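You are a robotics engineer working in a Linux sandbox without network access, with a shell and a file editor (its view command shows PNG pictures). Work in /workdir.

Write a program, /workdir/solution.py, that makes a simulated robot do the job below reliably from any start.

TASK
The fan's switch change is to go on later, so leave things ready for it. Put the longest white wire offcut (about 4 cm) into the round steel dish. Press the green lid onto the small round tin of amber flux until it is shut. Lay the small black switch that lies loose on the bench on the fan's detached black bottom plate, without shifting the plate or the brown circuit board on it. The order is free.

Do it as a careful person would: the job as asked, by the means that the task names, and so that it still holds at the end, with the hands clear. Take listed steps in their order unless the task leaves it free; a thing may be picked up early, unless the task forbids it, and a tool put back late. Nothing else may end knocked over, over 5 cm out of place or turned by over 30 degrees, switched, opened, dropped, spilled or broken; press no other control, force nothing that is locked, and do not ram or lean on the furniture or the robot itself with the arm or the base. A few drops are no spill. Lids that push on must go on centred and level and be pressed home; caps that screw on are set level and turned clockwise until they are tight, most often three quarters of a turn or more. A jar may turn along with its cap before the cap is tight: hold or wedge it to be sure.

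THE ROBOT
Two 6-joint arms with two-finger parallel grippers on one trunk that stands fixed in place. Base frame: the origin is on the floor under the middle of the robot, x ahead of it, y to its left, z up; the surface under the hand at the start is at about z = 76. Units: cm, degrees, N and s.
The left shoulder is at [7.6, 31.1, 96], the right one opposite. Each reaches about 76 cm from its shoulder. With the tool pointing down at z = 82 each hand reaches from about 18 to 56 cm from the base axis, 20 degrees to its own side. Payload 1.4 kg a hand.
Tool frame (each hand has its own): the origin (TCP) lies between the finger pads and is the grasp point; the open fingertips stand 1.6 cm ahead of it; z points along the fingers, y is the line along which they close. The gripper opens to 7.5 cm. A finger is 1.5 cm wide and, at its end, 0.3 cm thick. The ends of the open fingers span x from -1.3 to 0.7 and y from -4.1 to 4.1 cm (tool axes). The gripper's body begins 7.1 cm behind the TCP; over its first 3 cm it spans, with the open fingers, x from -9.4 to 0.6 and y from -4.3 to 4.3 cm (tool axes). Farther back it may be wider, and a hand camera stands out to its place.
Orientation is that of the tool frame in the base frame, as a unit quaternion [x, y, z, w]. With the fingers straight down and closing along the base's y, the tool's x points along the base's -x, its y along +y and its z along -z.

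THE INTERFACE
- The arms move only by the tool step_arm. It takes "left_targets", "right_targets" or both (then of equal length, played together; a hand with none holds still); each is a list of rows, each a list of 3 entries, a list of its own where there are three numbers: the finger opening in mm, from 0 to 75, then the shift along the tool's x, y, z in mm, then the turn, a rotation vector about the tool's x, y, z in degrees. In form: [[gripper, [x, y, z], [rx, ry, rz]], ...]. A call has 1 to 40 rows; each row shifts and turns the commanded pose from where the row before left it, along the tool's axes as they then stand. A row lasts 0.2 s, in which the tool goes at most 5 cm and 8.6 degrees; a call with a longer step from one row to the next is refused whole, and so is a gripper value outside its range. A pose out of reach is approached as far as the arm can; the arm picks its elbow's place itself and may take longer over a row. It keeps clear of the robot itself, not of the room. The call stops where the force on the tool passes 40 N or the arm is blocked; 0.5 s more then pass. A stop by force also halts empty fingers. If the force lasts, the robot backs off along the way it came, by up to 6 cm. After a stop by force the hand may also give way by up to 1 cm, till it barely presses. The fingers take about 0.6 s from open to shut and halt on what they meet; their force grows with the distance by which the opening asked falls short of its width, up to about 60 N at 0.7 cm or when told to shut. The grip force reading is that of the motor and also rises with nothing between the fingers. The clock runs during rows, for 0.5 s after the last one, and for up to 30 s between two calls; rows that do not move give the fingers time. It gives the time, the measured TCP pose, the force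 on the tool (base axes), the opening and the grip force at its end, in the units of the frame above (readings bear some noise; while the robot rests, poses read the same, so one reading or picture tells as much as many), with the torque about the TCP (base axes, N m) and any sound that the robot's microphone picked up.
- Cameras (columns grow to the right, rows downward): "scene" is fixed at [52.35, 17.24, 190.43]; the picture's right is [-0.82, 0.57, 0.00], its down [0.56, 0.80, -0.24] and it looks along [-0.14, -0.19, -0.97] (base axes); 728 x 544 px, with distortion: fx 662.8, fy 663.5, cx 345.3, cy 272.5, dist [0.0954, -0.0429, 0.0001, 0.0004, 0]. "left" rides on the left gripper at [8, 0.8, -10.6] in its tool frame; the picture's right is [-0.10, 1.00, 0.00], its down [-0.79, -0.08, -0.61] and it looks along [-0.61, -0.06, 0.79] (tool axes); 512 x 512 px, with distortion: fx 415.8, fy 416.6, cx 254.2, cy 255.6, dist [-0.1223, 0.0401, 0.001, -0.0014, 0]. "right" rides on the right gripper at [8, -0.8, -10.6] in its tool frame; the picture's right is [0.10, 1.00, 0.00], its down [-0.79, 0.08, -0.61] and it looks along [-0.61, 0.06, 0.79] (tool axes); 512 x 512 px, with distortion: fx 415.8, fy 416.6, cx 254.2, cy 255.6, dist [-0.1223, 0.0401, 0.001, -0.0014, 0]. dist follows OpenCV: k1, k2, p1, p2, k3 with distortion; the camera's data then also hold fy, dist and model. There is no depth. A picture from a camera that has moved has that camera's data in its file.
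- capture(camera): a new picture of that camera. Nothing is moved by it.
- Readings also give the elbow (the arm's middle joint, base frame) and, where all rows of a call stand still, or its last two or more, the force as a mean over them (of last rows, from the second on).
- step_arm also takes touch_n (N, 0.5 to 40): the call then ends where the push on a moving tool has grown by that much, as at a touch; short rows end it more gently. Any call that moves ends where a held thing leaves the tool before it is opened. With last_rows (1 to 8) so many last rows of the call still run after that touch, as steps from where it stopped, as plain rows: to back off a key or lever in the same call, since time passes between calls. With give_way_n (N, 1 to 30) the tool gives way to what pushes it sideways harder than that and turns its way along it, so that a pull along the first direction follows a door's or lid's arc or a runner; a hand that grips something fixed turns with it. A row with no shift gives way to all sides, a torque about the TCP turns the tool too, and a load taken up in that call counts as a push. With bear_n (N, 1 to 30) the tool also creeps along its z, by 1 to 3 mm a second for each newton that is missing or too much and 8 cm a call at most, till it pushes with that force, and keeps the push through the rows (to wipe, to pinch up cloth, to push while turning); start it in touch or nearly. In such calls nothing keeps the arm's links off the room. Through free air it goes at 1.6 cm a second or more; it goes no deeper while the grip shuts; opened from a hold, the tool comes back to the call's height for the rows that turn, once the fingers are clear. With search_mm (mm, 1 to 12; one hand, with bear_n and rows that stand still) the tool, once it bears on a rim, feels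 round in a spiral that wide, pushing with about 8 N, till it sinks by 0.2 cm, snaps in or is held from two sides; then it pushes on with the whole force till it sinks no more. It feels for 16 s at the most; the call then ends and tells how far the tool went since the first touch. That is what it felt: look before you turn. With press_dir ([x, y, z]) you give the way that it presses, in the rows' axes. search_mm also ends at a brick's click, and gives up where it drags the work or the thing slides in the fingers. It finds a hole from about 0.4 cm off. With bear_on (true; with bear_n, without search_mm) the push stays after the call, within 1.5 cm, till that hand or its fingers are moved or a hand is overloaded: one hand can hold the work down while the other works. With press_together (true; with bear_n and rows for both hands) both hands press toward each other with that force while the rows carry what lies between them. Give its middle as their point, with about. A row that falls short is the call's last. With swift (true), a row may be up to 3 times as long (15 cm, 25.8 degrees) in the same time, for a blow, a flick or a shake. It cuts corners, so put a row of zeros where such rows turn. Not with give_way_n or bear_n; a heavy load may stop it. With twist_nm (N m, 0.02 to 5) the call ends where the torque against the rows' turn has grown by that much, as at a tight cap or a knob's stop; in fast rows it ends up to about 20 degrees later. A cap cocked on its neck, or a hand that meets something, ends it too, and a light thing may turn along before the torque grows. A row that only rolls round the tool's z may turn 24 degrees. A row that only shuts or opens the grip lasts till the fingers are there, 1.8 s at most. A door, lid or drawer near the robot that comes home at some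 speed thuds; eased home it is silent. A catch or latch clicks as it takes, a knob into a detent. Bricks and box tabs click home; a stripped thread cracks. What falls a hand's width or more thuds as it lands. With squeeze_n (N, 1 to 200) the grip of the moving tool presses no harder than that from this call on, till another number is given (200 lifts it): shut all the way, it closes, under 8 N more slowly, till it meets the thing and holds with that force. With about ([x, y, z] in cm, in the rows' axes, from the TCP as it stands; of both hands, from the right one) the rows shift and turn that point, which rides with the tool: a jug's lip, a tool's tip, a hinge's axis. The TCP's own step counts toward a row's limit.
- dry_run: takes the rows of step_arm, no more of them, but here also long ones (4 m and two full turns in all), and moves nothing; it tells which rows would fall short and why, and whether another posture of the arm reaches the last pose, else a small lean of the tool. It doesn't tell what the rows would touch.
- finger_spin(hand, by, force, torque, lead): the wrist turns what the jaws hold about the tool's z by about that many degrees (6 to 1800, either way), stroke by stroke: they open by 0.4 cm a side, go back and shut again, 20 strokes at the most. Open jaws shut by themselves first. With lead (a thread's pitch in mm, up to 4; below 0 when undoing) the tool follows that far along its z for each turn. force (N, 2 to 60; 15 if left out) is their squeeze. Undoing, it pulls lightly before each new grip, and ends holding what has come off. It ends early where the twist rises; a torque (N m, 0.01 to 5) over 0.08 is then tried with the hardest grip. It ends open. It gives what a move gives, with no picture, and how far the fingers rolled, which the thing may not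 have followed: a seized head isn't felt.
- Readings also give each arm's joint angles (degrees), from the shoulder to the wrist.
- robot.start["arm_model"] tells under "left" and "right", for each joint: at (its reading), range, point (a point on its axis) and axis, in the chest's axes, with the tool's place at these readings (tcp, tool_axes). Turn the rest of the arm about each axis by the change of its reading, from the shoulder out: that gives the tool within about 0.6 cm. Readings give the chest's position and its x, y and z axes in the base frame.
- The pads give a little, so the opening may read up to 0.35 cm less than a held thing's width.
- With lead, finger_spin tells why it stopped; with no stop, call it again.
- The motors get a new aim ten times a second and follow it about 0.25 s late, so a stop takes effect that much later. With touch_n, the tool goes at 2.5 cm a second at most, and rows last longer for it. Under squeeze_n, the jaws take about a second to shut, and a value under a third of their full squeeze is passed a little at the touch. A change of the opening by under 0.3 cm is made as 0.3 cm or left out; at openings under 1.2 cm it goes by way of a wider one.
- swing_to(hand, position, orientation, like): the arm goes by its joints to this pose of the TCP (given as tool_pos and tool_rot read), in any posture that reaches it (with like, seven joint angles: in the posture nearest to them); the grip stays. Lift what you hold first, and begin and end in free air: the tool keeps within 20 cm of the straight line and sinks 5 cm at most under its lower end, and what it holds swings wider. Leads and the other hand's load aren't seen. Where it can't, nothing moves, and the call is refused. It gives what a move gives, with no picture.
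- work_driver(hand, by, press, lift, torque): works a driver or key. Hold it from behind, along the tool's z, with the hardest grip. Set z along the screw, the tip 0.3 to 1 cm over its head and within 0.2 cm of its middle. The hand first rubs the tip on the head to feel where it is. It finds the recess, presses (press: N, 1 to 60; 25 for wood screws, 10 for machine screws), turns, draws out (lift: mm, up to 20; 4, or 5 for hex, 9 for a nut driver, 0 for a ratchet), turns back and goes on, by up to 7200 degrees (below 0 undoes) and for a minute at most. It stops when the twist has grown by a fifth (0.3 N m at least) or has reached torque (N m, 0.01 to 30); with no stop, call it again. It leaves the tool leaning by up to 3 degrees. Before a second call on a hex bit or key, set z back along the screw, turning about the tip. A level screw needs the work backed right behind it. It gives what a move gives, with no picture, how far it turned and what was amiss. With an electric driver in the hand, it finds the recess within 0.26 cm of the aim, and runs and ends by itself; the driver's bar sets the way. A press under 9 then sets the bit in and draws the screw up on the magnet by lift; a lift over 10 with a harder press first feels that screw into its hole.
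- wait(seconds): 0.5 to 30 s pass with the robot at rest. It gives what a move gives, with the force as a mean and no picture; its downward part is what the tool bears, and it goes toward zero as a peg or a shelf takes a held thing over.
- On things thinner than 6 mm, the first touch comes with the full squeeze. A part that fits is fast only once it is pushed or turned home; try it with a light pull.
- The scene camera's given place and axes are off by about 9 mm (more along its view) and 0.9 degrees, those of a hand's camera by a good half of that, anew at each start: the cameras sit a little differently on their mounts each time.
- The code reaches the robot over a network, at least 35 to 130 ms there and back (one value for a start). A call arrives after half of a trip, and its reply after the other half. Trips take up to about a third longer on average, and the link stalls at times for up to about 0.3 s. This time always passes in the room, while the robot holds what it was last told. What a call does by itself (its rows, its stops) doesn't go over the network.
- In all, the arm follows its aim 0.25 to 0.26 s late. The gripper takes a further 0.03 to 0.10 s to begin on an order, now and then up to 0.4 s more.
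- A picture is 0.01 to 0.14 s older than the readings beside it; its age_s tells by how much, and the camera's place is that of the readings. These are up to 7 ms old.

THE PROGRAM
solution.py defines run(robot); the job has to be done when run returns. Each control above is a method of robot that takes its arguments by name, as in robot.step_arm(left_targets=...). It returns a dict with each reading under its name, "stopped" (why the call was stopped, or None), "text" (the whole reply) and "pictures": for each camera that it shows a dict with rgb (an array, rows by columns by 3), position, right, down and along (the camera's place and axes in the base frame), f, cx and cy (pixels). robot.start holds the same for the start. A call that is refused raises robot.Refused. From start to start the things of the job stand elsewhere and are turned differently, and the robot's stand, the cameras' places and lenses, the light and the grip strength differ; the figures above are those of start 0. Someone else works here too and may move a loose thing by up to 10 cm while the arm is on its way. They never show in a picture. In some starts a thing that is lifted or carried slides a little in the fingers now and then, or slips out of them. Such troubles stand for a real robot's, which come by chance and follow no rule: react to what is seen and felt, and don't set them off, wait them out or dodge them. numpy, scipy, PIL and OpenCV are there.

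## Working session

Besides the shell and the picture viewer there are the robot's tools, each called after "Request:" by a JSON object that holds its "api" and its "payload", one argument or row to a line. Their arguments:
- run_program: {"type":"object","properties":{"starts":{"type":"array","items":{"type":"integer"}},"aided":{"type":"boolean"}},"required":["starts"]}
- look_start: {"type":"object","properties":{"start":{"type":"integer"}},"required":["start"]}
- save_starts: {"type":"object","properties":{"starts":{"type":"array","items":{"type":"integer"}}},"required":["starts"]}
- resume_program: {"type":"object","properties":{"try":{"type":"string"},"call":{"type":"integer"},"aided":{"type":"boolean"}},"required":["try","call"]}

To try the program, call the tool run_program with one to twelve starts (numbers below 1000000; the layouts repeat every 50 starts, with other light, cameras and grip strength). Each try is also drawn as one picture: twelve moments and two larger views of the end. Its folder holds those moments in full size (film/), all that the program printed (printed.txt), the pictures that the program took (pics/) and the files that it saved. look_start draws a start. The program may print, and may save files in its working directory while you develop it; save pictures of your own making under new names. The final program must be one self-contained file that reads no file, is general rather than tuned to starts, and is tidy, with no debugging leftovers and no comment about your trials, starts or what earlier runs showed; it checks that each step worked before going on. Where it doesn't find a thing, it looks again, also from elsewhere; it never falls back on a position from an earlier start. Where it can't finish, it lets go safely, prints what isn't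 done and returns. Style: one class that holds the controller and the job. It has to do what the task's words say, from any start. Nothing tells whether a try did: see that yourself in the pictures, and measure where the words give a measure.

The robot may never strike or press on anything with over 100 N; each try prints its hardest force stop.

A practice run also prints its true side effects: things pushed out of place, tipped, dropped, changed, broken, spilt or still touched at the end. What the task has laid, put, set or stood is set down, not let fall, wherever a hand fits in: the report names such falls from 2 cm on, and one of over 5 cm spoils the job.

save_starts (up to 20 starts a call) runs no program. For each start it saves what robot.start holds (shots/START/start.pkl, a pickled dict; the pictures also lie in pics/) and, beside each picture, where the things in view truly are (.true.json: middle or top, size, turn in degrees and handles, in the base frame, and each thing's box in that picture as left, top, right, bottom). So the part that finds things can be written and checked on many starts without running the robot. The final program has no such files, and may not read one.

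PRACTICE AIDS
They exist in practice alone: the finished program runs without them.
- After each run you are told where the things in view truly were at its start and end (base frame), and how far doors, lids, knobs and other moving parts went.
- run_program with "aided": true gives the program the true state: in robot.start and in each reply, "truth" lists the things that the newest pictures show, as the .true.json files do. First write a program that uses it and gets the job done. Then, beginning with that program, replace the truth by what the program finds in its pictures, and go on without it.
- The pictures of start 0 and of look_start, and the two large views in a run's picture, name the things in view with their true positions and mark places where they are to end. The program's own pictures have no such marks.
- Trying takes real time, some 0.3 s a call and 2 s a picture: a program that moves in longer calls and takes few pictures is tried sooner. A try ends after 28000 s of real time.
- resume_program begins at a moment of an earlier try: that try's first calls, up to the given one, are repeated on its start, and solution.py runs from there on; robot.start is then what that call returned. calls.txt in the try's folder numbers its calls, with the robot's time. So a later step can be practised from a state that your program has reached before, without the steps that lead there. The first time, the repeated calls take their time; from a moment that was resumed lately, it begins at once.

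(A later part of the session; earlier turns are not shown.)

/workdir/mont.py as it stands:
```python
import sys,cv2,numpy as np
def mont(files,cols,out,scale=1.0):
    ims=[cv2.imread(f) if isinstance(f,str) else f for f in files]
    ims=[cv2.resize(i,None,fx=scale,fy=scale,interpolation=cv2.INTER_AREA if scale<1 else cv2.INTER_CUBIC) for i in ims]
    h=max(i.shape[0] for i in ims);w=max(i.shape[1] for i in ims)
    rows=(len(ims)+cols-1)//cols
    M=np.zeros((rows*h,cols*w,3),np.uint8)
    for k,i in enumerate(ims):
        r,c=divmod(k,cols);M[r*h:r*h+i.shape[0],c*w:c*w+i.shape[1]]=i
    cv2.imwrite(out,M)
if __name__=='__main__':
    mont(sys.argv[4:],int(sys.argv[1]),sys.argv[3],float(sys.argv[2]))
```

View /workdir/v/a.png

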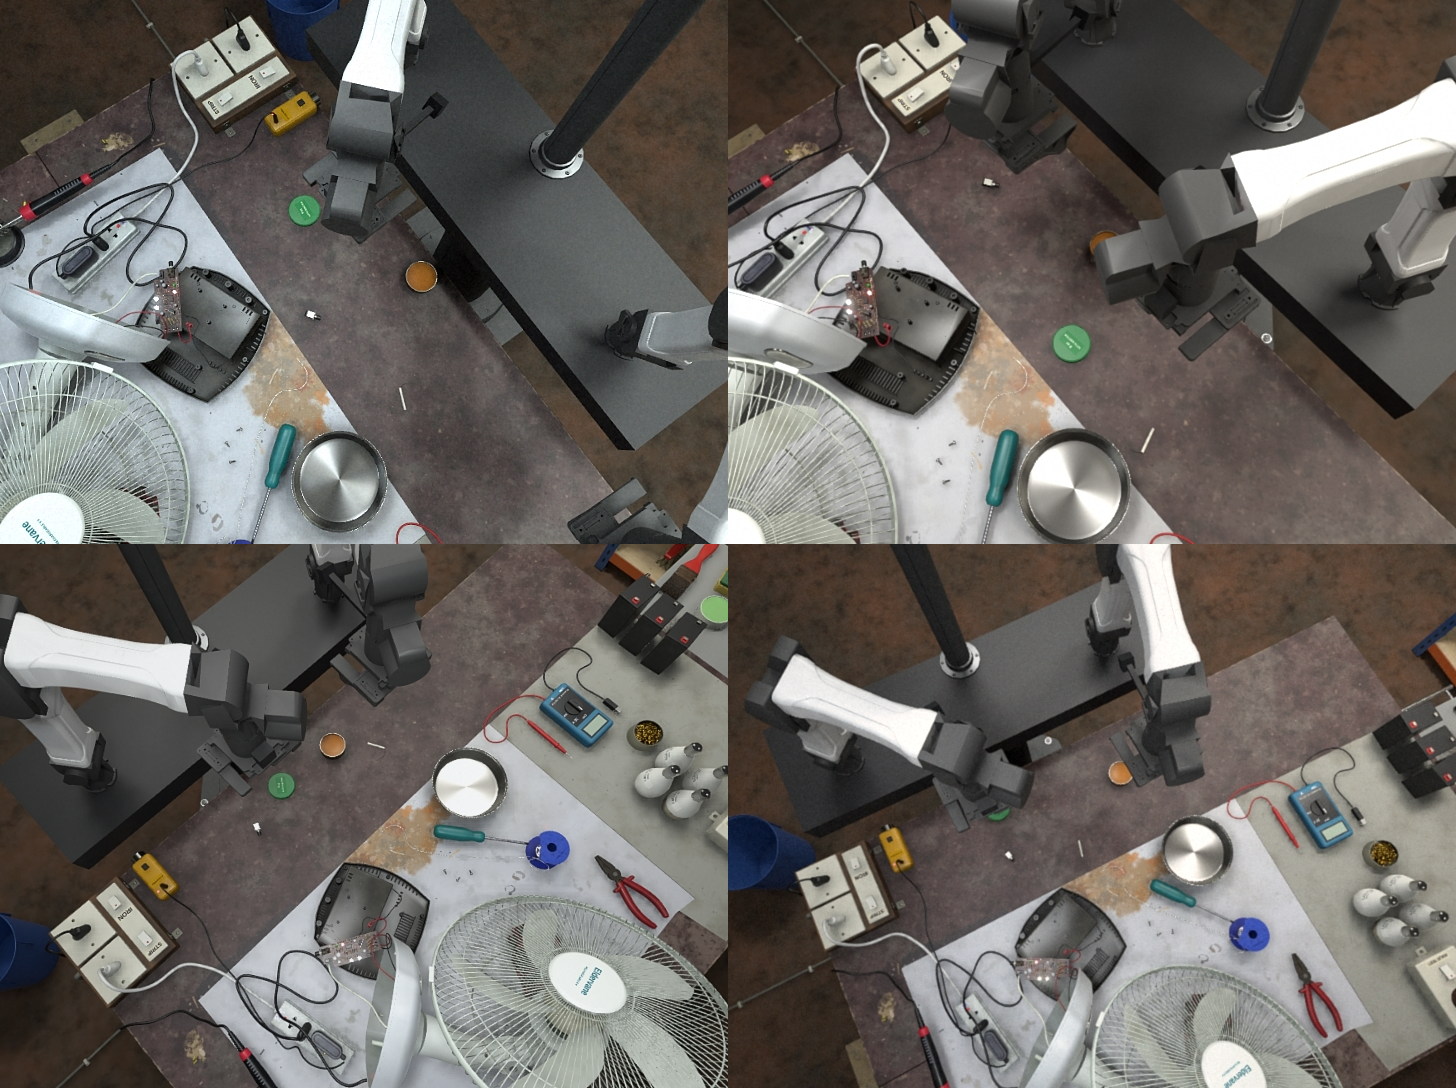

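View /workdir/v/b.png

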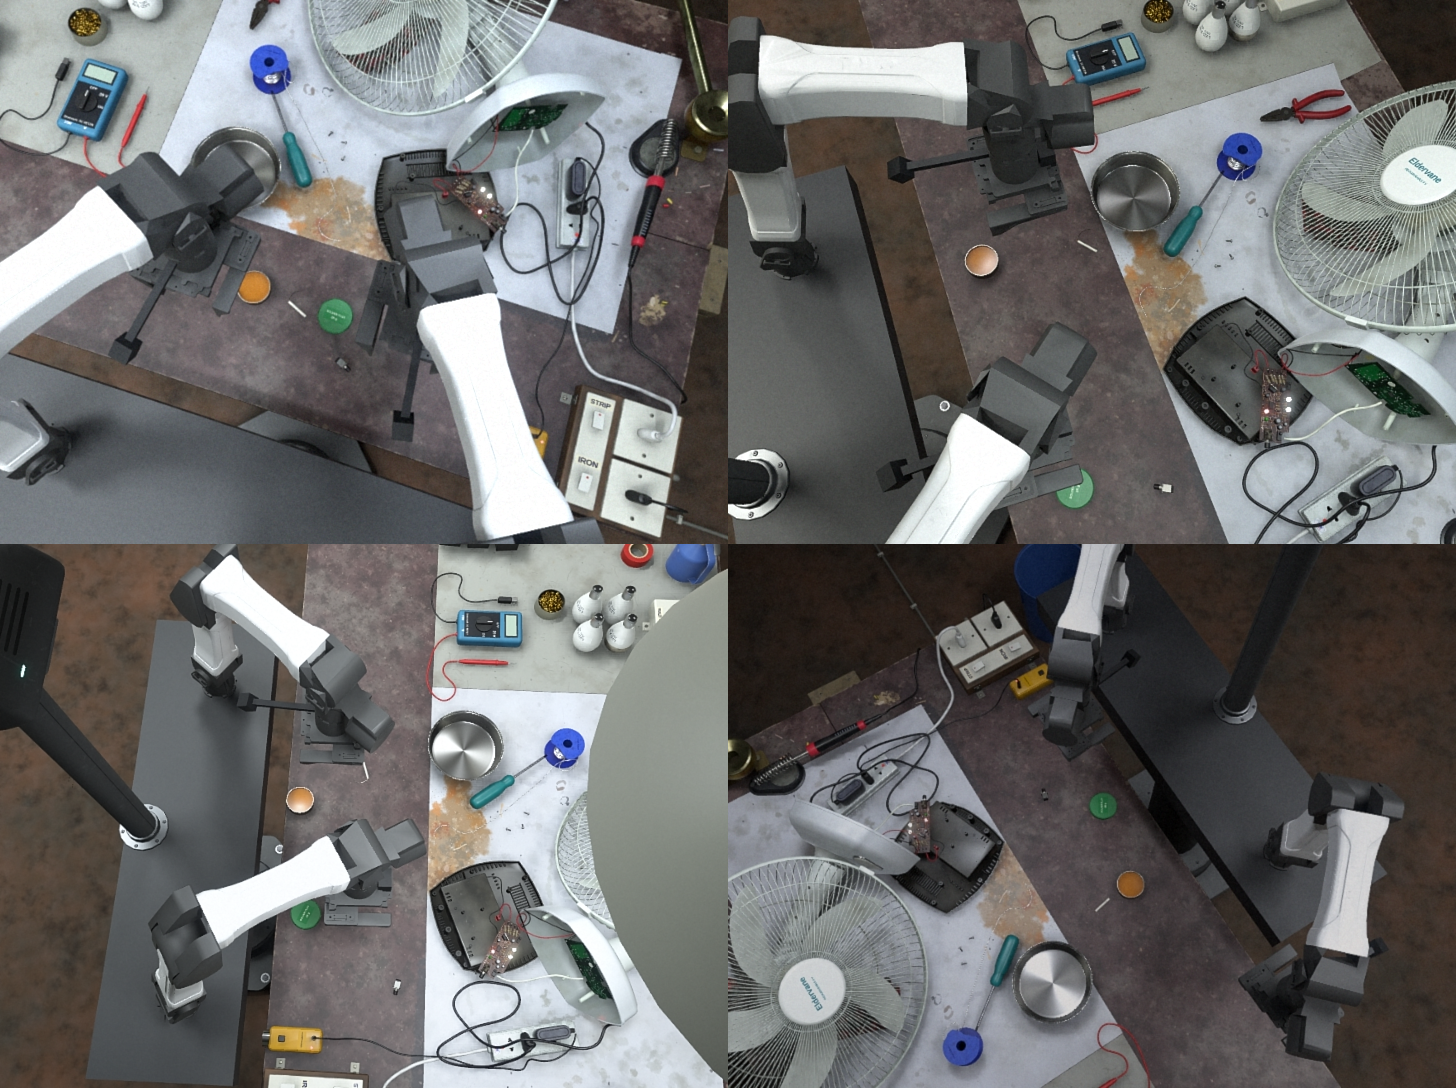

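```bash
cd /workdir; python3 mont.py 3 1 v/a.png shots/{1,2,4}/pics/000_right.png shots/{1,2,4}/pics/000_left.png; python3 - <<'E'
import cv2,json
from mont import mont
L=[]
for s in [0,1,2,5,13,37]:
    im=cv2.imread(f'shots/{s}/pics/000_scene.png')
    t=[t for t in json.load(open(f'shots/{s}/pics/000_scene.true.json'))['things'] if t['name']=='fan bottom plate'][0]
    b=t['box'];cx=(b[0]+b[2])/2;cy=(b[1]+b[3])/2
    L.append(cv2.getRectSubPix(im,(180,180),(cx,cy)))
mont(L,3,'v/b.png',3)
E
```

```text
(no output)
```

View /workdir/v/a.png

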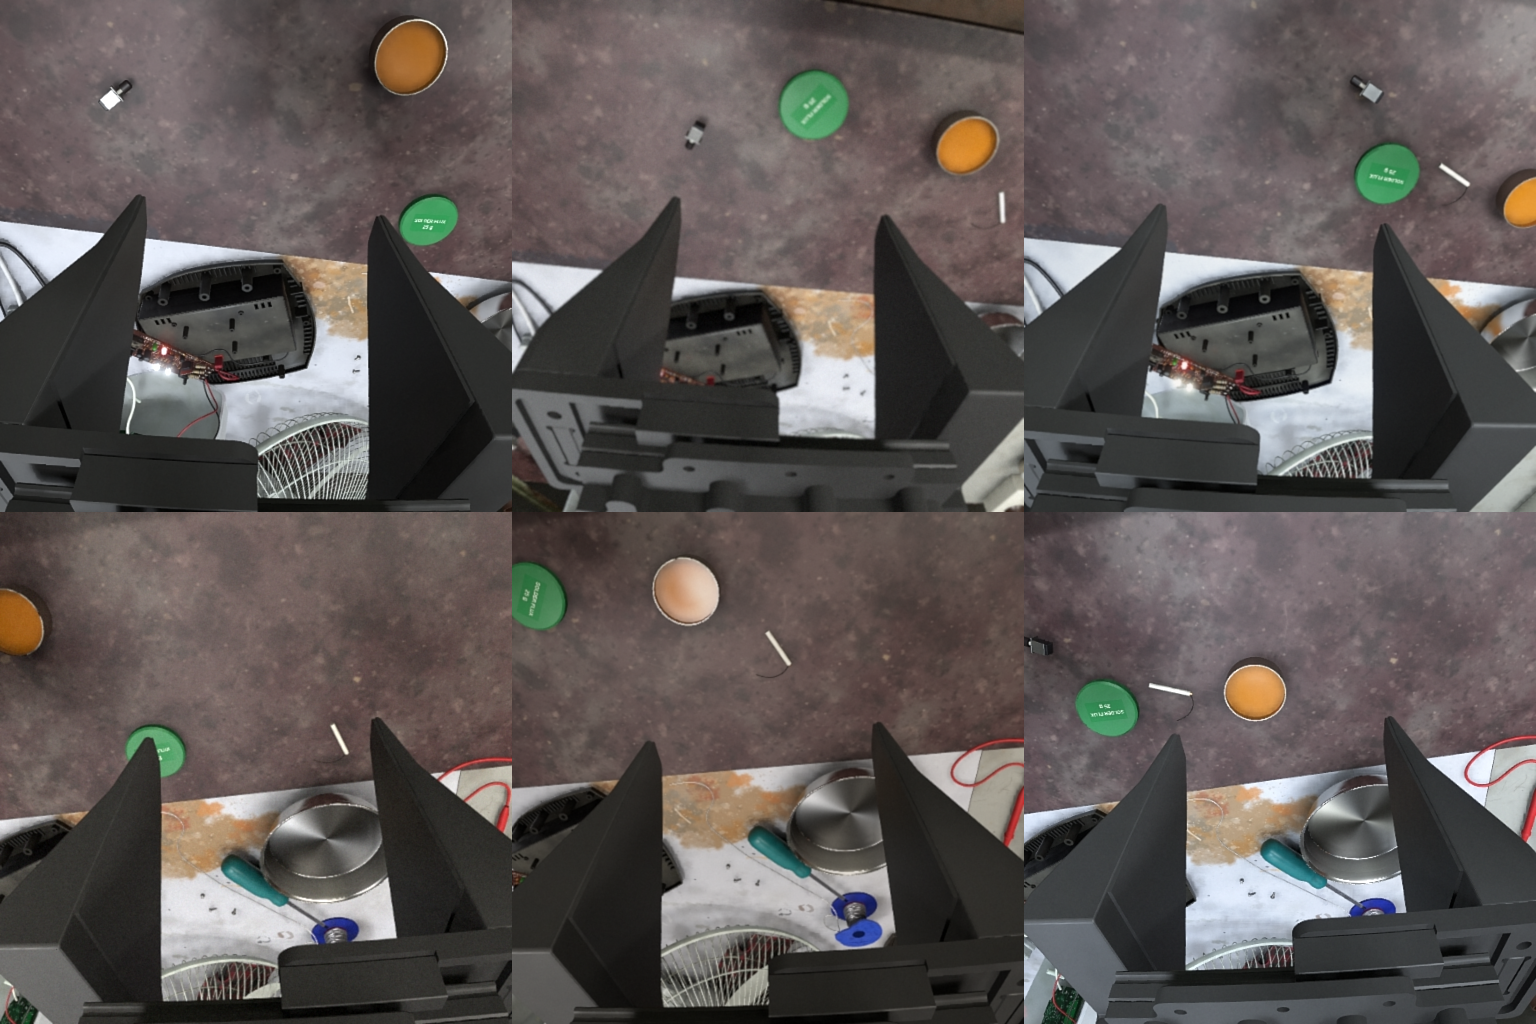

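View /workdir/v/b.png

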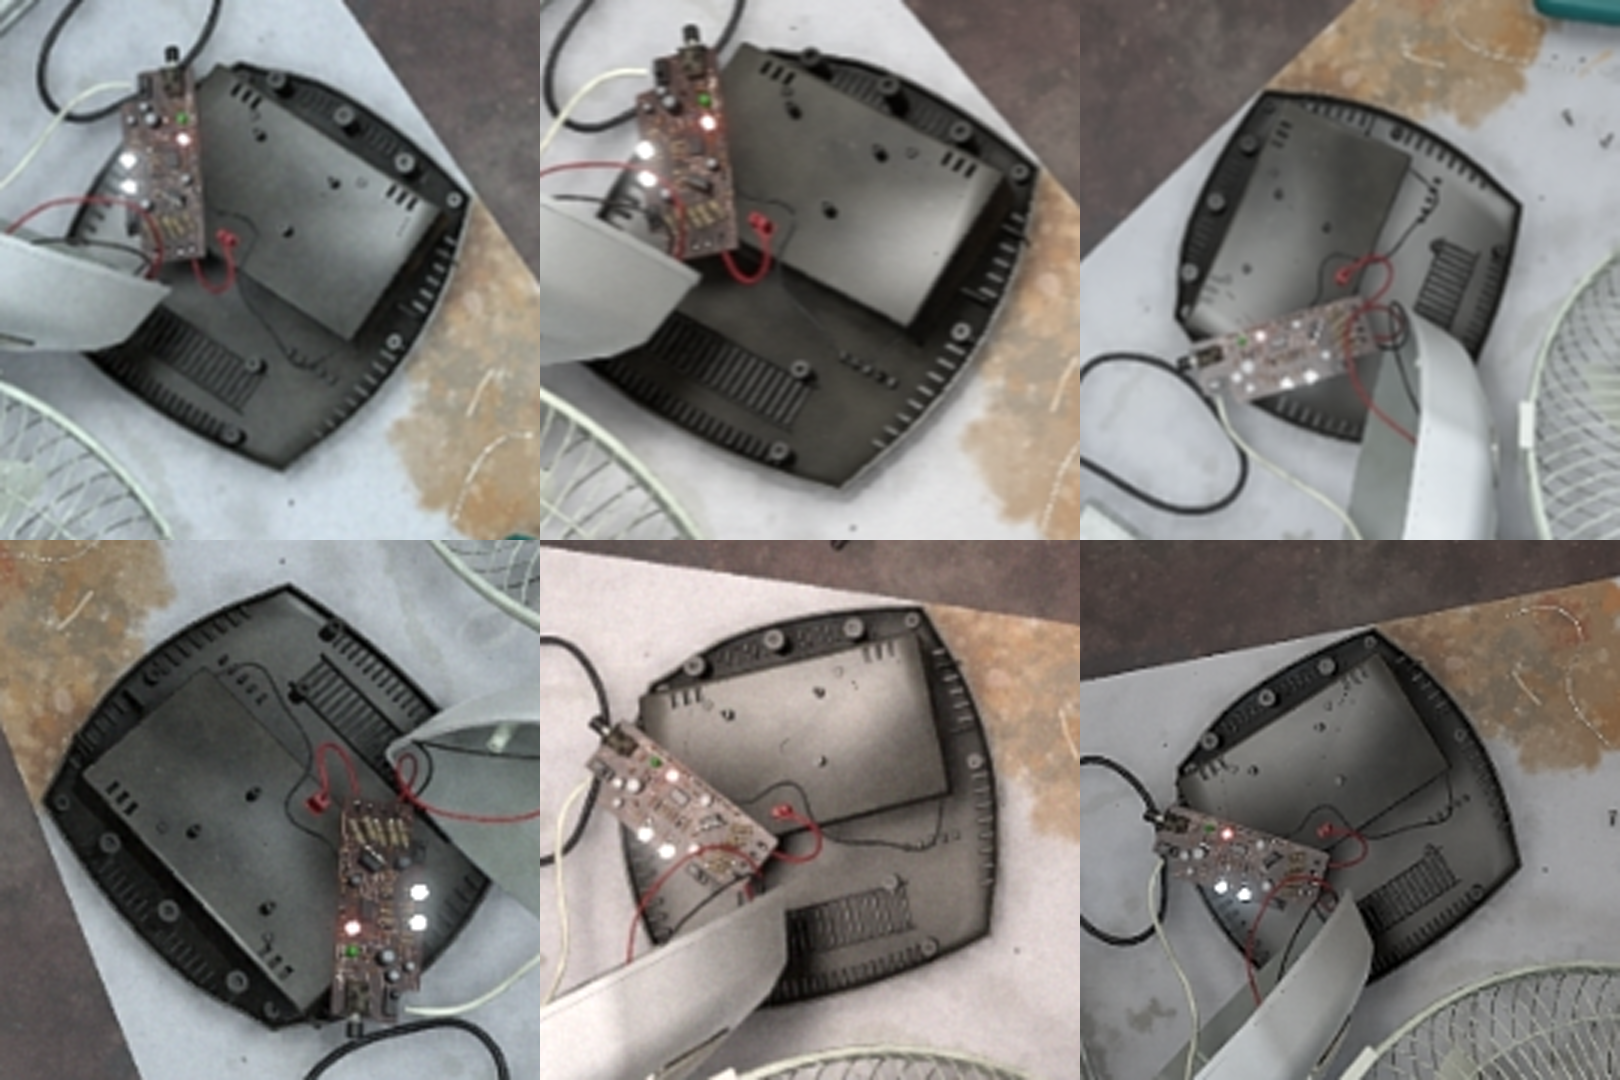

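```bash
cd /workdir; cat > kin.py <<'E'
import numpy as np, pickle
from scipy.spatial.transform import Rotation as Rot
from scipy.optimize import least_squares
class Kin:
    def __init__(s,m,chest):
        s.at=np.array(m['at']);s.rng=np.array(m['range']);s.pt=np.array(m['point'])+chest;s.ax=np.array(m['axis'])
        s.tcp=np.array(m['tcp'])+chest;s.R=np.array(m['tool_axes']).T
        s.idx=[i for i in range(7) if np.linalg.norm(s.ax[i])>0]
    def fk(s,q):
        p=s.tcp.copy();R=s.R.copy()
        for i in reversed(s.idx):
            r=Rot.from_rotvec(s.ax[i]/np.linalg.norm(s.ax[i])*np.radians(q[i]-s.at[i])).as_matrix()
            p=s.pt[i]+r@(p-s.pt[i]);R=r@R
        return p,R
    def ik(s,p,R,q0=None):
        q=np.array(s.at if q0 is None else q0,float)
        def f(x):
            q[s.idx]=x;a,b=s.fk(q)
            return np.r_[a-p,Rot.from_matrix(b@R.T).as_rotvec()*20]
        r=least_squares(f,np.clip(q[s.idx],s.rng[s.idx,0]+.1,s.rng[s.idx,1]-.1),bounds=(s.rng[s.idx,0],s.rng[s.idx,1]))
        q[s.idx]=r.x
        return q,np.linalg.norm(r.fun)
DOWN=np.diag([-1.,1,-1])
def ori(yaw,tilt=0):
    return Rot.from_euler('z',yaw,degrees=True).as_matrix()@Rot.from_euler('y',-tilt,degrees=True).as_matrix()@DOWN
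if __name__=='__main__':
    np.set_printoptions(precision=1,suppress=True)
    d=pickle.load(open('shots/0/start.pkl','rb'))
    K={h:Kin(d['arm_model'][h],np.array(d['chest position'])) for h in ['left','right']}
    for h,p in [('left',[55,22,78]),('left',[60,17,78]),('left',[58,17,78]),('right',[57,-8,81.5]),('right',[62,-3,81.5]),('right',[50,15,79]),('left',[50,15,79]),('right',[39,26.5,79]),('left',[40,-20,78]),('right',[29,25,79]),('left',[47,-3,78])]:
        sh=np.array([6,30 if h=='left' else -30]);az=np.degrees(np.arctan2(p[1]-sh[1],p[0]-sh[0]))
        for dy in [0,-90,90]:
          for t in range(0,60,5):
            R=Rot.from_euler('z',az,degrees=True).as_matrix()@Rot.from_euler('y',-t,degrees=True).as_matrix()@Rot.from_euler('z',dy,degrees=True).as_matrix()@DOWN
            q,e=K[h].ik(np.array(p),R)
            if e<0.05: print(h,p,dy,'tilt',t,q);break
E
python3 kin.py; python3 - <<'E'
import pickle,numpy as np
from scipy.spatial.transform import Rotation as Rot
np.set_printoptions(precision=2,suppress=True)
for s in range(0,40,3):
    d=pickle.load(open(f'/workdir/shots/{s}/start.pkl','rb'))
    for h in ['right']:
        R=Rot.from_quat(d[h+'_tool_rot']).as_matrix();p=np.array(d[h+'_tool_pos']);c=d['pictures'][h]
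        print(s,h,R.T@(c['position']-p),R.T@c['along'],R.T@c['right'],c['f'],c['cx'],c['cy'],c['dist'],c['rgb'].shape,d['pictures']['scene']['f'],d['pictures']['scene']['rgb'].shape)
E
```

```text
left [55, 22, 78] 0 tilt 5 [ 9.3 70.2  0.  39.6 65.3 90.   0. ]
left [55, 22, 78] -90 tilt 0 [ 14.4  62.3   0.   55.7  62.   90.  -84.9]
left [55, 22, 78] 90 tilt 0 [ 4.2 62.3  0.  55.7 62.  90.  84.9]
left [60, 17, 78] 0 tilt 20 [13.6 68.1  0.  44.2 47.7 90.   0. ]
left [60, 17, 78] -90 tilt 10 [ 18.3  68.8   0.   43.7  57.5  90.8 -85.3]
left [60, 17, 78] 90 tilt 10 [ 8.8 68.8  0.  43.8 57.4 89.2 85.3]
left [58, 17, 78] 0 tilt 15 [14.1 68.7  0.  42.4 53.9 90.   0. ]
left [58, 17, 78] -90 tilt 5 [ 18.9  69.2   0.   42.3  63.5  90.4 -85.2]
left [58, 17, 78] 90 tilt 5 [ 9.2 69.2  0.  42.3 63.5 89.6 85.2]
right [57, -8, 81.5] 0 tilt 20 [23.3 66.6  0.  39.1 54.3 90.   0. ]
right [57, -8, 81.5] -90 tilt 10 [18.5 67.3  0.  38.8 64.  89.2 85.3]
right [57, -8, 81.5] 90 tilt 10 [ 28.1  67.2   0.   38.9  63.9  90.8 -85.3]
right [62, -3, 81.5] 0 tilt 35 [25.7 69.9  0.  36.9 38.1 90.   0. ]
right [62, -3, 81.5] -90 tilt 25 [21.2 71.2  0.  35.2 48.6 88.1 85.9]
right [62, -3, 81.5] 90 tilt 25 [ 30.3  71.2   0.   35.4  48.5  91.9 -85.9]
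right [50, 15, 79] 0 tilt 35 [45.6 75.5  0.  31.4 38.1 90.   0. ]
right [50, 15, 79] -90 tilt 25 [41.1 77.3  0.  28.7 49.  88.1 85.9]
right [50, 15, 79] 90 tilt 25 [ 50.1  77.2   0.   29.   48.9  91.9 -85.9]
left [50, 15, 79] 0 tilt 0 [18.8 65.2  0.  47.7 67.1 90.   0. ]
left [50, 15, 79] -90 tilt 0 [ 24.3  53.    0.   71.4  55.7  90.  -84.6]
left [50, 15, 79] 90 tilt 0 [13.4 52.9  0.  71.4 55.6 90.  84.6]
right [39, 26.5, 79] 0 tilt 40 [59.7 81.7  0.  21.  37.2 90.   0. ]
right [39, 26.5, 79] -90 tilt 35 [55.2 72.4  0.  43.5 29.2 87.4 86.3]
right [39, 26.5, 79] 90 tilt 35 [ 64.2  72.3   0.   43.6  29.2  92.6 -86.3]
left [40, -20, 78] 0 tilt 30 [55.8 72.6  0.  37.7 39.7 90.   0. ]
left [40, -20, 78] -90 tilt 20 [ 60.4  73.8   0.   36.3  50.   91.6 -85.7]
left [40, -20, 78] 90 tilt 20 [51.2 73.8  0.  36.3 50.  88.4 85.7]
right [29, 25, 79] 0 tilt 30 [67.3 68.   0.  44.6 37.4 90.   0. ]
right [29, 25, 79] -90 tilt 20 [62.6 69.   0.  43.5 47.5 88.4 85.6]
right [29, 25, 79] 90 tilt 20 [ 72.   69.    0.   43.6  47.5  91.6 -85.6]
left [47, -3, 78] 0 tilt 10 [38.9 75.5  0.  28.7 65.8 90.   0. ]
left [47, -3, 78] -90 tilt 0 [ 43.6  75.7   0.   29.1  75.2  90.  -85.2]
left [47, -3, 78] 90 tilt 0 [34.1 75.7  0.  29.1 75.2 90.  85.2]
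0 right [  7.88  -0.66 -10.64] [-0.61  0.06  0.79] [ 0.1  1.  -0. ] 415.8 254.2 255.6 [-0.12  0.04  0.   -0.    0.  ] (512, 512, 3) 662.8 (544, 728, 3)
3 right [  7.88  -0.77 -10.65] [-0.61  0.06  0.79] [0.1 1.  0. ] 415.8 254.2 255.6 [-0.12  0.04  0.   -0.    0.  ] (512, 512, 3) 493.7 (544, 728, 3)
6 right [  7.98  -0.86 -10.67] [-0.61  0.06  0.79] [0.1 1.  0. ] 415.8 254.2 255.6 [-0.12  0.04  0.   -0.    0.  ] (512, 512, 3) 739.8 (544, 728, 3)
9 right [  7.84  -0.76 -10.65] [-0.61  0.06  0.79] [ 0.1  1.  -0. ] 415.8 254.2 255.6 [-0.12  0.04  0.   -0.    0.  ] (512, 512, 3) 739.8 (544, 728, 3)
12 right [  8.01  -0.75 -10.66] [-0.61  0.06  0.79] [0.1 1.  0. ] 415.8 254.2 255.6 [-0.12  0.04  0.   -0.    0.  ] (512, 512, 3) 702.4 (544, 728, 3)
15 right [  8.03  -0.73 -10.64] [-0.61  0.06  0.79] [ 0.1  1.  -0. ] 415.8 254.2 255.6 [-0.12  0.04  0.   -0.    0.  ] (512, 512, 3) 623.7 (544, 728, 3)
18 right [  8.05  -0.73 -10.65] [-0.61  0.06  0.79] [0.1 1.  0. ] 415.8 254.2 255.6 [-0.12  0.04  0.   -0.    0.  ] (512, 512, 3) 739.8 (544, 728, 3)
21 right [  7.99  -0.66 -10.65] [-0.61  0.06  0.79] [ 0.1  1.  -0. ] 415.8 254.2 255.6 [-0.12  0.04  0.   -0.    0.  ] (512, 512, 3) 702.6 (544, 728, 3)
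24 right [  7.92  -0.69 -10.66] [-0.61  0.06  0.79] [ 0.1  1.  -0. ] 415.8 254.2 255.6 [-0.12  0.04  0.   -0.    0.  ] (512, 512, 3) 681.8 (544, 728, 3)
27 right [  8.01  -0.68 -10.64] [-0.61  0.06  0.79] [ 0.1  1.  -0. ] 415.8 254.2 255.6 [-0.12  0.04  0.   -0.    0.  ] (512, 512, 3) 422.1 (544, 728, 3)
30 right [  7.96  -0.67 -10.63] [-0.61  0.06  0.79] [ 0.1  1.  -0. ] 415.8 254.2 255.6 [-0.12  0.04  0.   -0.    0.  ] (512, 512, 3) 532.1 (544, 728, 3)
33 right [  7.87  -0.77 -10.63] [-0.61  0.06  0.79] [0.1 1.  0. ] 415.8 254.2 255.6 [-0.12  0.04  0.   -0.    0.  ] (512, 512, 3) 739.8 (544, 728, 3)
36 right [  7.88  -0.82 -10.61] [-0.61  0.06  0.79] [0.1 1.  0. ] 415.8 254.2 255.6 [-0.12  0.04  0.   -0.    0.  ] (512, 512, 3) 658.9 (544, 728, 3)
39 right [  8.07  -0.76 -10.65] [-0.61  0.06  0.79] [ 0.1  1.  -0. ] 415.8 254.2 255.6 [-0.12  0.04  0.   -0.    0.  ] (512, 512, 3) 689.8 (544, 728, 3)
```

```bash
cd /workdir; python3 - <<'E'
import pickle,numpy as np
from scipy.spatial.transform import Rotation as Rot
np.set_printoptions(precision=3,suppress=True)
for s in range(0,40):
    d=pickle.load(open(f'/workdir/shots/{s}/start.pkl','rb'))
    o=[]
    for h in ['right','left']:
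        R=Rot.from_quat(d[h+'_tool_rot']).as_matrix();p=np.array(d[h+'_tool_pos']);c=d['pictures'][h]
        o+=[(R.T@(c['position']-p)).round(2),R.T@c['along'],c['f']]
    print(s,*o)
E
python3 mont.py 8 0.4 v/a.png shots/{0..39}/pics/000_right.png
```

```text
0 [  7.88  -0.66 -10.64] [-0.609  0.06   0.791] 415.8 [  7.95   0.75 -10.55] [-0.61  -0.058  0.79 ] 415.8
1 [  8.    -0.73 -10.66] [-0.611  0.06   0.789] 415.8 [  7.93   0.77 -10.59] [-0.609 -0.059  0.791] 415.8
2 [  7.86  -0.67 -10.64] [-0.609  0.06   0.791] 415.8 [  7.95   0.77 -10.51] [-0.608 -0.06   0.791] 415.8
3 [  7.88  -0.77 -10.65] [-0.608  0.059  0.791] 415.8 [  7.94   0.75 -10.58] [-0.608 -0.06   0.792] 415.8
4 [  7.88  -0.72 -10.68] [-0.609  0.059  0.791] 415.8 [  7.95   0.75 -10.56] [-0.608 -0.059  0.791] 415.8
5 [  7.86  -0.74 -10.65] [-0.609  0.058  0.791] 415.8 [  7.97   0.75 -10.55] [-0.61  -0.061  0.79 ] 415.8
6 [  7.98  -0.86 -10.67] [-0.608  0.06   0.791] 415.8 [  7.97   0.79 -10.5 ] [-0.61 -0.06  0.79] 415.8
7 [  8.05  -0.76 -10.68] [-0.608  0.057  0.792] 415.8 [  7.92   0.82 -10.54] [-0.608 -0.061  0.792] 415.8
8 [  7.98  -0.87 -10.66] [-0.608  0.059  0.792] 415.8 [  7.96   0.78 -10.54] [-0.608 -0.06   0.792] 415.8
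9 [  7.84  -0.76 -10.65] [-0.607  0.062  0.792] 415.8 [  7.96   0.74 -10.53] [-0.608 -0.06   0.792] 415.8
10 [  8.04  -0.83 -10.64] [-0.609  0.058  0.791] 415.8 [  7.96   0.8  -10.53] [-0.609 -0.061  0.791] 415.8
11 [  8.02  -0.78 -10.65] [-0.611  0.06   0.789] 415.8 [  7.93   0.77 -10.55] [-0.611 -0.057  0.79 ] 415.8
12 [  8.01  -0.75 -10.66] [-0.607  0.059  0.792] 415.8 [  7.95   0.82 -10.52] [-0.609 -0.058  0.791] 415.8
13 [  8.05  -0.77 -10.62] [-0.61  0.06  0.79] 415.8 [  7.94   0.76 -10.55] [-0.611 -0.059  0.79 ] 415.8
14 [  7.99  -0.86 -10.66] [-0.607  0.06   0.792] 415.8 [  8.22   0.8  -10.36] [-0.608 -0.058  0.792] 415.8
15 [  8.03  -0.73 -10.64] [-0.609  0.06   0.791] 415.8 [  7.94   0.81 -10.55] [-0.608 -0.061  0.791] 415.8
16 [  7.85  -0.86 -10.69] [-0.609  0.061  0.791] 415.8 [  7.98   0.79 -10.53] [-0.61 -0.06  0.79] 415.8
17 [  7.89  -0.71 -10.64] [-0.609  0.061  0.791] 415.8 [  7.96   0.76 -10.58] [-0.609 -0.059  0.791] 415.8
18 [  8.05  -0.73 -10.65] [-0.61  0.06  0.79] 415.8 [  7.94   0.81 -10.56] [-0.609 -0.061  0.791] 415.8
19 [  7.85  -0.84 -10.67] [-0.609  0.058  0.791] 415.8 [  7.98   0.75 -10.53] [-0.61  -0.061  0.79 ] 415.8
20 [  7.9   -0.65 -10.65] [-0.609  0.06   0.791] 415.8 [  7.91   0.76 -10.53] [-0.608 -0.059  0.791] 415.8
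21 [  7.99  -0.66 -10.65] [-0.609  0.059  0.791] 415.8 [  7.92   0.78 -10.55] [-0.608 -0.059  0.792] 415.8
22 [  8.03  -0.86 -10.64] [-0.609  0.061  0.791] 415.8 [  7.93   0.78 -10.54] [-0.608 -0.059  0.792] 415.8
23 [  7.84  -0.79 -10.66] [-0.609  0.061  0.791] 415.8 [  7.95   0.77 -10.56] [-0.609 -0.059  0.791] 415.8
24 [  7.92  -0.69 -10.66] [-0.609  0.06   0.791] 415.8 [  7.94   0.78 -10.53] [-0.609 -0.058  0.791] 415.8
25 [  8.05  -0.78 -10.65] [-0.61   0.058  0.79 ] 415.8 [  7.93   0.8  -10.56] [-0.609 -0.063  0.79 ] 415.8
26 [  8.02  -0.88 -10.63] [-0.61   0.061  0.79 ] 415.8 [  7.96   0.8  -10.52] [-0.608 -0.059  0.791] 415.8
27 [  8.01  -0.68 -10.64] [-0.61  0.06  0.79] 415.8 [  7.95   0.79 -10.53] [-0.608 -0.059  0.792] 415.8
28 [  7.96  -0.7  -10.63] [-0.61  0.06  0.79] 415.8 [  7.93   0.78 -10.58] [-0.609 -0.062  0.791] 415.8
29 [  7.82  -0.8  -10.66] [-0.611  0.062  0.789] 415.8 [  7.95   0.78 -10.55] [-0.611 -0.057  0.79 ] 415.8
30 [  7.96  -0.67 -10.63] [-0.609  0.061  0.791] 415.8 [  7.92   0.75 -10.53] [-0.609 -0.058  0.791] 415.8
31 [  7.93  -0.89 -10.67] [-0.609  0.059  0.791] 415.8 [  7.72   0.77 -10.19] [-0.61  -0.059  0.79 ] 415.8
32 [  7.88  -0.76 -10.63] [-0.609  0.061  0.791] 415.8 [  7.93   0.76 -10.57] [-0.609 -0.059  0.791] 415.8
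33 [  7.87  -0.77 -10.63] [-0.608  0.057  0.792] 415.8 [  7.93   0.75 -10.58] [-0.608 -0.06   0.791] 415.8
34 [  7.85  -0.78 -10.68] [-0.608  0.059  0.792] 415.8 [  7.96   0.76 -10.55] [-0.609 -0.06   0.791] 415.8
35 [  7.91  -0.67 -10.67] [-0.608  0.059  0.792] 415.8 [  7.93   0.76 -10.56] [-0.608 -0.062  0.791] 415.8
36 [  7.88  -0.82 -10.61] [-0.609  0.06   0.791] 415.8 [  8.01   0.77 -10.52] [-0.608 -0.061  0.791] 415.8
37 [  7.97  -0.91 -10.65] [-0.609  0.06   0.791] 415.8 [  7.97   0.77 -10.54] [-0.61  -0.058  0.79 ] 415.8
38 [  7.9   -0.86 -10.64] [-0.608  0.06   0.792] 415.8 [  7.97   0.8  -10.53] [-0.61  -0.059  0.79 ] 415.8
39 [  8.07  -0.76 -10.65] [-0.607  0.06   0.792] 415.8 [  7.96   0.83 -10.51] [-0.608 -0.061  0.791] 415.8
```

View /workdir/v/a.png

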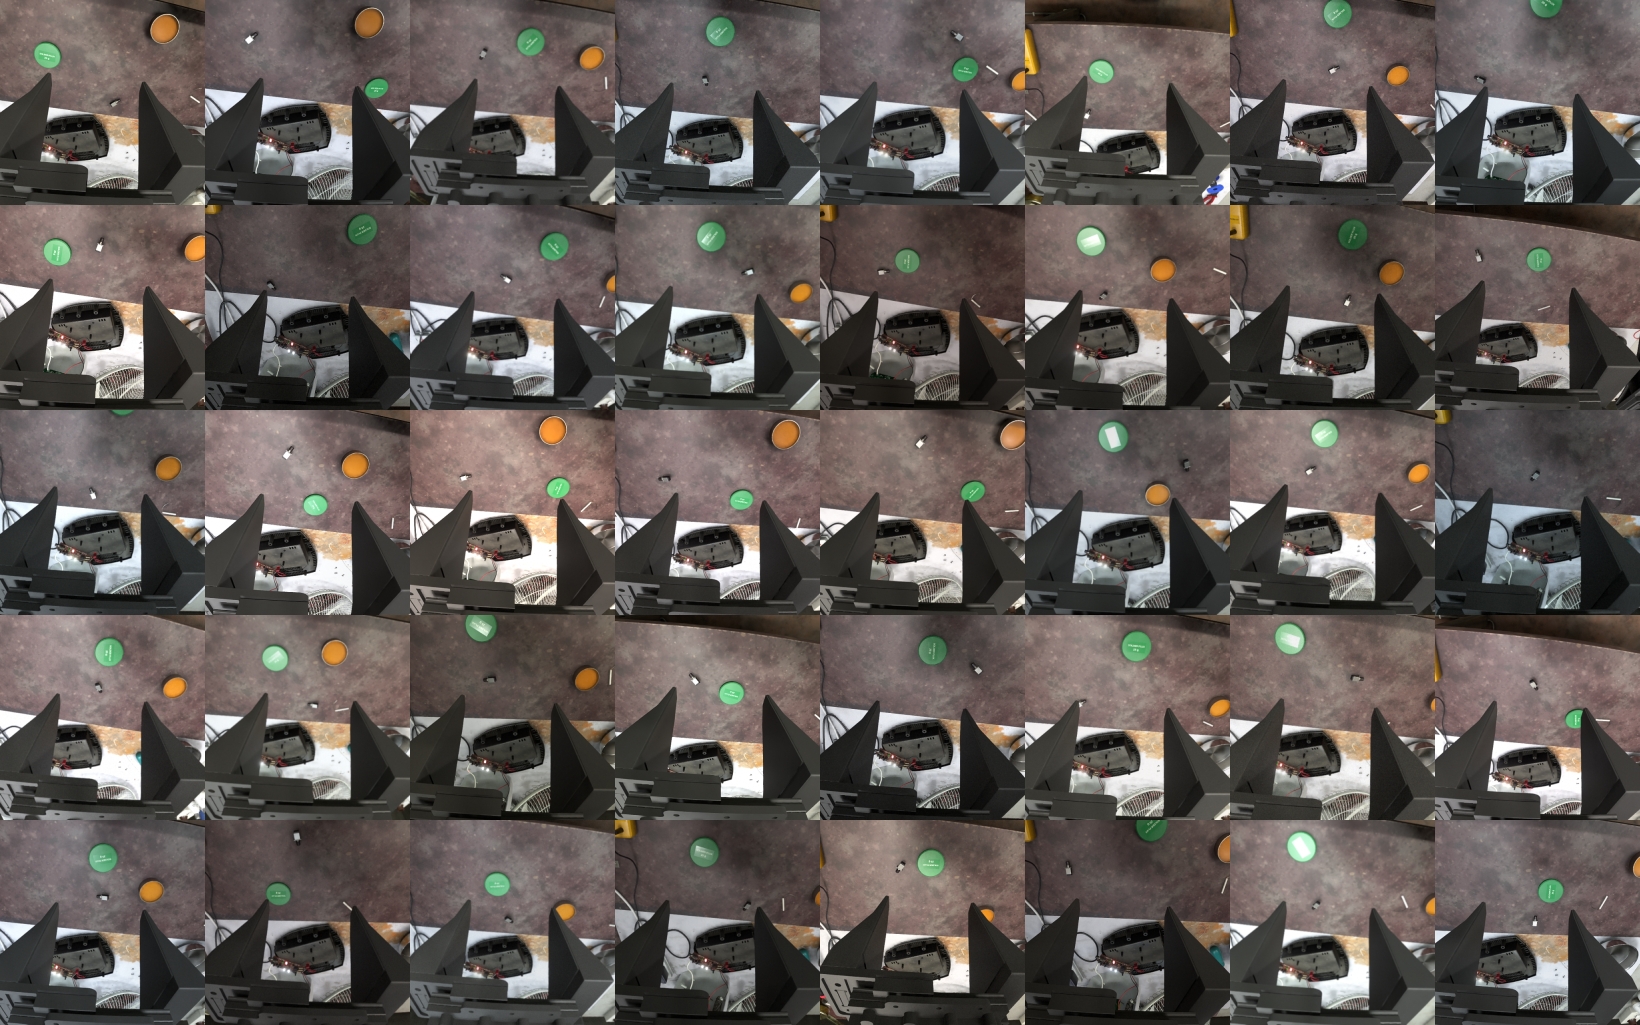

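```bash
cd /workdir; cat > base.py <<'E'
import numpy as np, pickle, cv2, time
from scipy.spatial.transform import Rotation as Rot
np.set_printoptions(precision=2,suppress=True,linewidth=200)
DOWN=np.diag([-1.,1,-1])
def ori(yaw,tilt=0):
    return Rot.from_euler('z',yaw,degrees=True).as_matrix()@Rot.from_euler('y',-tilt,degrees=True).as_matrix()@DOWN
class X:
    def __init__(s,robot):
        s.r=robot;s.last=robot.start;s.log=[('start',{},robot.start)];s.g={'left':75,'right':75}
        s.cmd={h:s.pose(h) for h in s.g}
    def pose(s,h):
        return np.array(s.last[h+'_tool_pos']),Rot.from_quat(s.last[h+'_tool_rot']).as_matrix()
    def call(s,name,**k):
        r=getattr(s.r,name)(**k);s.log.append((name,k,dict(r)))
        if 'left_tool_pos' in r and 'right_tool_pos' in r: s.last=r
        else: s.last={**s.last,**r}
        return r
    def rows(s,h,p,R,step=3,rstep=7,g=None,hold=0):
        p0,R0=s.cmd[h];rv=Rot.from_matrix(R0.T@R).as_rotvec()
        n=max(1,int(np.ceil(max(np.linalg.norm(p-p0)/step,np.degrees(np.linalg.norm(rv))/rstep))))
        if g is not None:s.g[h]=g
        out=[]
        for i in range(n):
            Ri=R0@Rot.from_rotvec(rv*i/n).as_matrix()
            out.append([float(s.g[h]),(Ri.T@(p-p0)/n*10).tolist(),np.degrees(rv/n).tolist()])
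        out+=[[float(s.g[h]),[0,0,0],[0,0,0]]]*hold
        return out
    def go(s,h,p,R,step=3,g=None,hold=0,tag='',**k):
        p=np.array(p,float)
        r=s.call('step_arm',**{h+'_targets':s.rows(h,p,R,step,g=g,hold=hold)},**k)
        s.cmd[h]=(p,R);a,b=s.pose(h)
        print(tag,h,'t',r['time_s'],'cmd',p,'got',a,'err',a-p,'rot',np.degrees(Rot.from_matrix(b@R.T).as_rotvec()),'F',r[h+'_wrist_force'],'w',r[h+'_gripper_width'],r[h+'_grasp_force'],r['stopped'],list(r.get('pictures',{})))
        return r
    def cap(s,c):
        return s.call('capture',camera=c)
    def truth(s,n):
        for _,_,r in s.log[::-1]:
            for t in (r.get('truth') or []):
                if t['name']==n:return t
    def save(s):
        pickle.dump(s.log,open('log.pkl','wb'))
E
cat > e1.py <<'E'
def run(robot):
    import os
    print(os.getcwd(),os.path.exists('/workdir/base.py'),dir(robot),type(robot.start))
    x=X(robot)
    try:
        print(robot.start.keys(), type(robot.start.get('truth')))
        h='right'
        p,R=x.pose(h)
        r=x.go(h,p,R,g=40,hold=3);print(r['text'],r.keys())
        r=x.cap(h);print(r['text'],r.keys())
        x.go(h,p,R,g=0,hold=3);x.cap(h)
        x.go(h,p,R,g=75,hold=3)
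        lid=np.array(x.truth('flux tin lid')['centre'])
        x.go(h,lid+[0,0,12],ori(0));x.cap(h)
        x.go(h,lid+[0,0,6],ori(0));x.cap(h)
        for i in range(4): x.go(h,lid+[0.1*(i+1),0,6],ori(0))
        for i in range(4): x.go(h,lid+[0.4-0.1*(i+1),0,6],ori(0))
        r=x.call('wait',seconds=2);print(r['text'])
        x.go(h,lid+[0,0,4],ori(0));x.cap(h)
        r=x.go(h,lid+[0,0,-1],ori(0),step=0.3,touch_n=4);print(r['text']);x.cap(h);x.cap('scene')
        r=x.call('step_arm',right_targets=[[75,[0,0,0],[0,0,0]]]*3);print(r['text'])
        r=x.call('step_arm',right_targets=[[75,[0,0,-10],[0,0,0]]]*3);print(r['text'])
        r=x.call('dry_run',right_targets=[[75,[-400,0,-10],[0,0,0]]]);print(r)
    finally:
        x.save()
E
cat base.py e1.py > solution.py
```

```text
(no output)
```

Request:
{"api": "run_program", "payload": {
  "starts": [0],
  "aided": true
}}

```text
start 0: the program ran to its end; ended at 23 s after 26 calls; force stops 0; side effects: none; picture: runs/003_start0/film.png
truly, at the start (base frame, cm): white wire offcut middle [39.1, 17.7, 76.2], turned -112.0 degrees; screw dish middle [55.0, 22.0, 78.1], turned -90.0 degrees; flux tin lid middle [33.8, -19.1, 76.4], turned 85.0 degrees; flux tin middle [24.2, 2.9, 76.9], turned 129.0 degrees; new power switch middle [43.8, -2.9, 76.7], turned 127.0 degrees; fan bottom plate middle [60.4, -11.4, 78.7], turned -68.0 degrees; new power switch button middle [42.8, -1.6, 76.4], slid to -0.0 (shut 0.0, open 0.3); torch charging plug middle [28.8, -35.1, 79.7], turned -90.0 degrees; torch slider middle [23.1, -35.5, 79.2], slid to 0.0 (shut 0.0, open 0.7); red meter lead middle [50.3, 40.4, 76.3]; yellow torch middle [24.9, -35.5, 77.5], turned -90.0 degrees; black meter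 lead middle [52.5, 58.3, 76.3]; voltmeter dial middle [58.6, 50.0, 79.3], turned to 0.0 degrees (shut 0.0, open 90.0); worn power switch button middle [58.1, -22.8, 80.7], slid to -0.0 (shut 0.0, open 0.3); soldering iron switch middle [24.9, -43.5, 80.0], turned to -12.0 degrees (shut -12.0, open 12.0); worn power switch middle [58.9, -21.4, 80.5], turned -118.0 degrees
truly, at the end (base frame, cm): white wire offcut middle [39.1, 17.7, 76.2], turned -112.0 degrees; screw dish middle [55.0, 22.0, 78.1], turned -90.0 degrees; flux tin lid middle [33.8, -19.1, 76.4], turned 85.0 degrees; flux tin middle [24.2, 2.9, 76.9], turned 129.0 degrees; new power switch middle [43.8, -2.9, 76.7], turned 127.0 degrees; fan bottom plate middle [60.4, -11.4, 78.7], turned -68.0 degrees; yellow torch middle [24.9, -35.5, 77.5], turned -90.0 degrees; new power switch button middle [42.8, -1.6, 76.4], slid to -0.0 (shut 0.0, open 0.3); power strip switch middle [34.1, -43.5, 80.0], turned to 12.0 degrees (shut -12.0, open 12.0); charger lead middle [51.5, -36.1, 77.8]; worn power switch button middle [58.1, -22.8, 80.7], slid to -0.0 (shut 0.0, open 0.3); worn power switch middle [58.9, -21.4, 80.5], turned -118.0 degrees; soldering iron switch middle [24.9, -43.5, 80.0], turned to -12.0 degrees (shut -12.0, open 12.0); power strip cord middle [44.5, -43.5, 79.0]; fan control board middle [61.9, -17.9, 80.7], turned -118.0 degrees; black battery wire middle [61.1, -8.8, 79.6]
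truly, parts that move: new power switch button slides from 0 (shut) to 3 (open) mm: -0 at the start, -0 to -0 on the way, -0 at the end; torch slider slides from 0 (shut) to 7 (open) mm: 0 at the start, 0 to 0 on the way, 0 at the end; voltmeter dial turns from 0 (shut) to 90 (open) degrees: 0 at the start, 0 to 0 on the way, 0 at the end; worn power switch button slides from 0 (shut) to 3 (open) mm: -0 at the start, -0 to -0 on the way, -0 at the end; soldering iron switch turns from -12 (shut) to 12 (open) degrees: -12 at the start, -12 to -12 on the way, -12 at the end; power strip switch turns from -12 (shut) to 12 (open) degrees: 12 at the start, 12 to 12 on the way, 12 at the end; fan speed slider slides from 0 (shut) to 5 (open) mm: 0 at the start, 0 to 0 on the way, 0 at the end
: [3.7, 0.4, 0.4], 'yaw': -112.0, 'tilt': 0, 'foot_top_z': [76.0, 76.4]}, {'name': 'screw dish', 'centre': [55.0, 22.0, 78.1], 'size': [15.0, 14.6, 4.2], 'yaw': -90.0, 'tilt': 0, 'foot_top_z': [76.0, 80.2]}, {'name': 'flux tin lid', 'centre': [33.8, -19.1, 76.4], 'size': [5.8, 5.8, 0.8], 'yaw': 85.0, 'tilt': 0, 'foot_top_z': [76.0, 76.8]}, {'name': 'flux tin', 'centre': [24.2, 2.9, 76.9], 'size': [5.4, 5.4, 1.8], 'yaw': 129.0, 'tilt': 0, 'foot_top_z': [76.0, 77.8]}, {'name': 'new power switch', 'centre': [43.8, -2.9, 76.7], 'size': [1.6, 1.4, 1.2], 'yaw': 127.0, 'tilt': 16, 'foot_top_z': [75.9, 77.5]}, {'name': 'fan bottom plate', 'centre': [60.4, -11.4, 78.7], 'size': [20.8, 20.6, 5.4], 'yaw': -68.0, 'tilt': 0, 'foot_top_z': [76.0, 81.4]}, {'name': 'yellow torch', 'centre': [24.9, -35.5, 77.5], 'size': [4.0, 10.5, 3.0], 'yaw': -90.0, 'tilt': 0, 'foot_top_z': [76.0, 79.0]}, {'name': 'new power switch button', 'centre': [42.8, -1.6, 76.4], 'handles': [[42.6, -1.3, 76.3]], 'moves': 'slides',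 'axis': [0.58, -0.77, 0.27], 'now': -0.0, 'shut_open': [0.0, 0.3]}, {'name': 'power strip switch', 'centre': [34.1, -43.5, 80.0], 'handles': [[34.1, -43.5, 80.3]], 'moves': 'turns', 'axis': [0.0, 1.0, 0.0], 'pivot': [34.0, -43.5, 79.8], 'now': 12.0, 'shut_open': [-12.0, 12.0]}, {'name': 'charger lead', 'centre': [51.5, -36.1, 77.8], 'corners': [[73.0, -34.3, 79.9], [74.2, -31.5, 80.6], [28.8, -35.1, 81.3], [28.8, -35.1, 81.3]], 'top_z': 83.2}, {'name': 'worn power switch button', 'centre': [58.1, -22.8, 80.7], 'handles': [[57.9, -23.2, 80.7]], 'moves': 'slides', 'axis': [0.47, 0.88, 0.0], 'now': -0.0, 'shut_open': [0.0, 0.3]}, {'name': 'worn power switch', 'centre': [58.9, -21.4, 80.5], 'size': [1.6, 1.4, 1.2], 'yaw': -118.0, 'tilt': 0, 'foot_top_z': [79.9, 81.1]}, {'name': 'soldering iron switch', 'centre': [24.9, -43.5, 80.0], 'handles': [[24.9, -43.5, 80.3]], 'moves': 'turns', 'axis': [0.0, 1.0, 0.0], 'pivot': [25.0, -43.5, 79.8], 'now': -12.0, 'shut_open': [-12.0, 12.0]}, {'name': 'power strip cord', 'centre': [44.5, -43.5, 79.0], 'corners': [[59.6, -35.1, 77.1], [59.6, -35.1, 77.1], [34.3, -50.8, 83.8], [34.3, -50.8, 83.8]], 'top_z': 86.5}, {'name': 'fan control board', 'centre': [61.9, -17.9, 80.7], 'size': [10.8, 4.1, 1.4], 'yaw': -118.0, 'tilt': 0, 'foot_top_z': [80.0, 81.4]}, {'name': 'black battery wire', 'centre': [61.1, -8.8, 79.6], 'corners': [[61.0, -15.0, 80.2], [61.6, -4.2, 78.7], [59.3, -4.1, 78.2], [61.0, -15.0, 80.2]], 'top_z': 80.2}], 'pictures': {}}
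```

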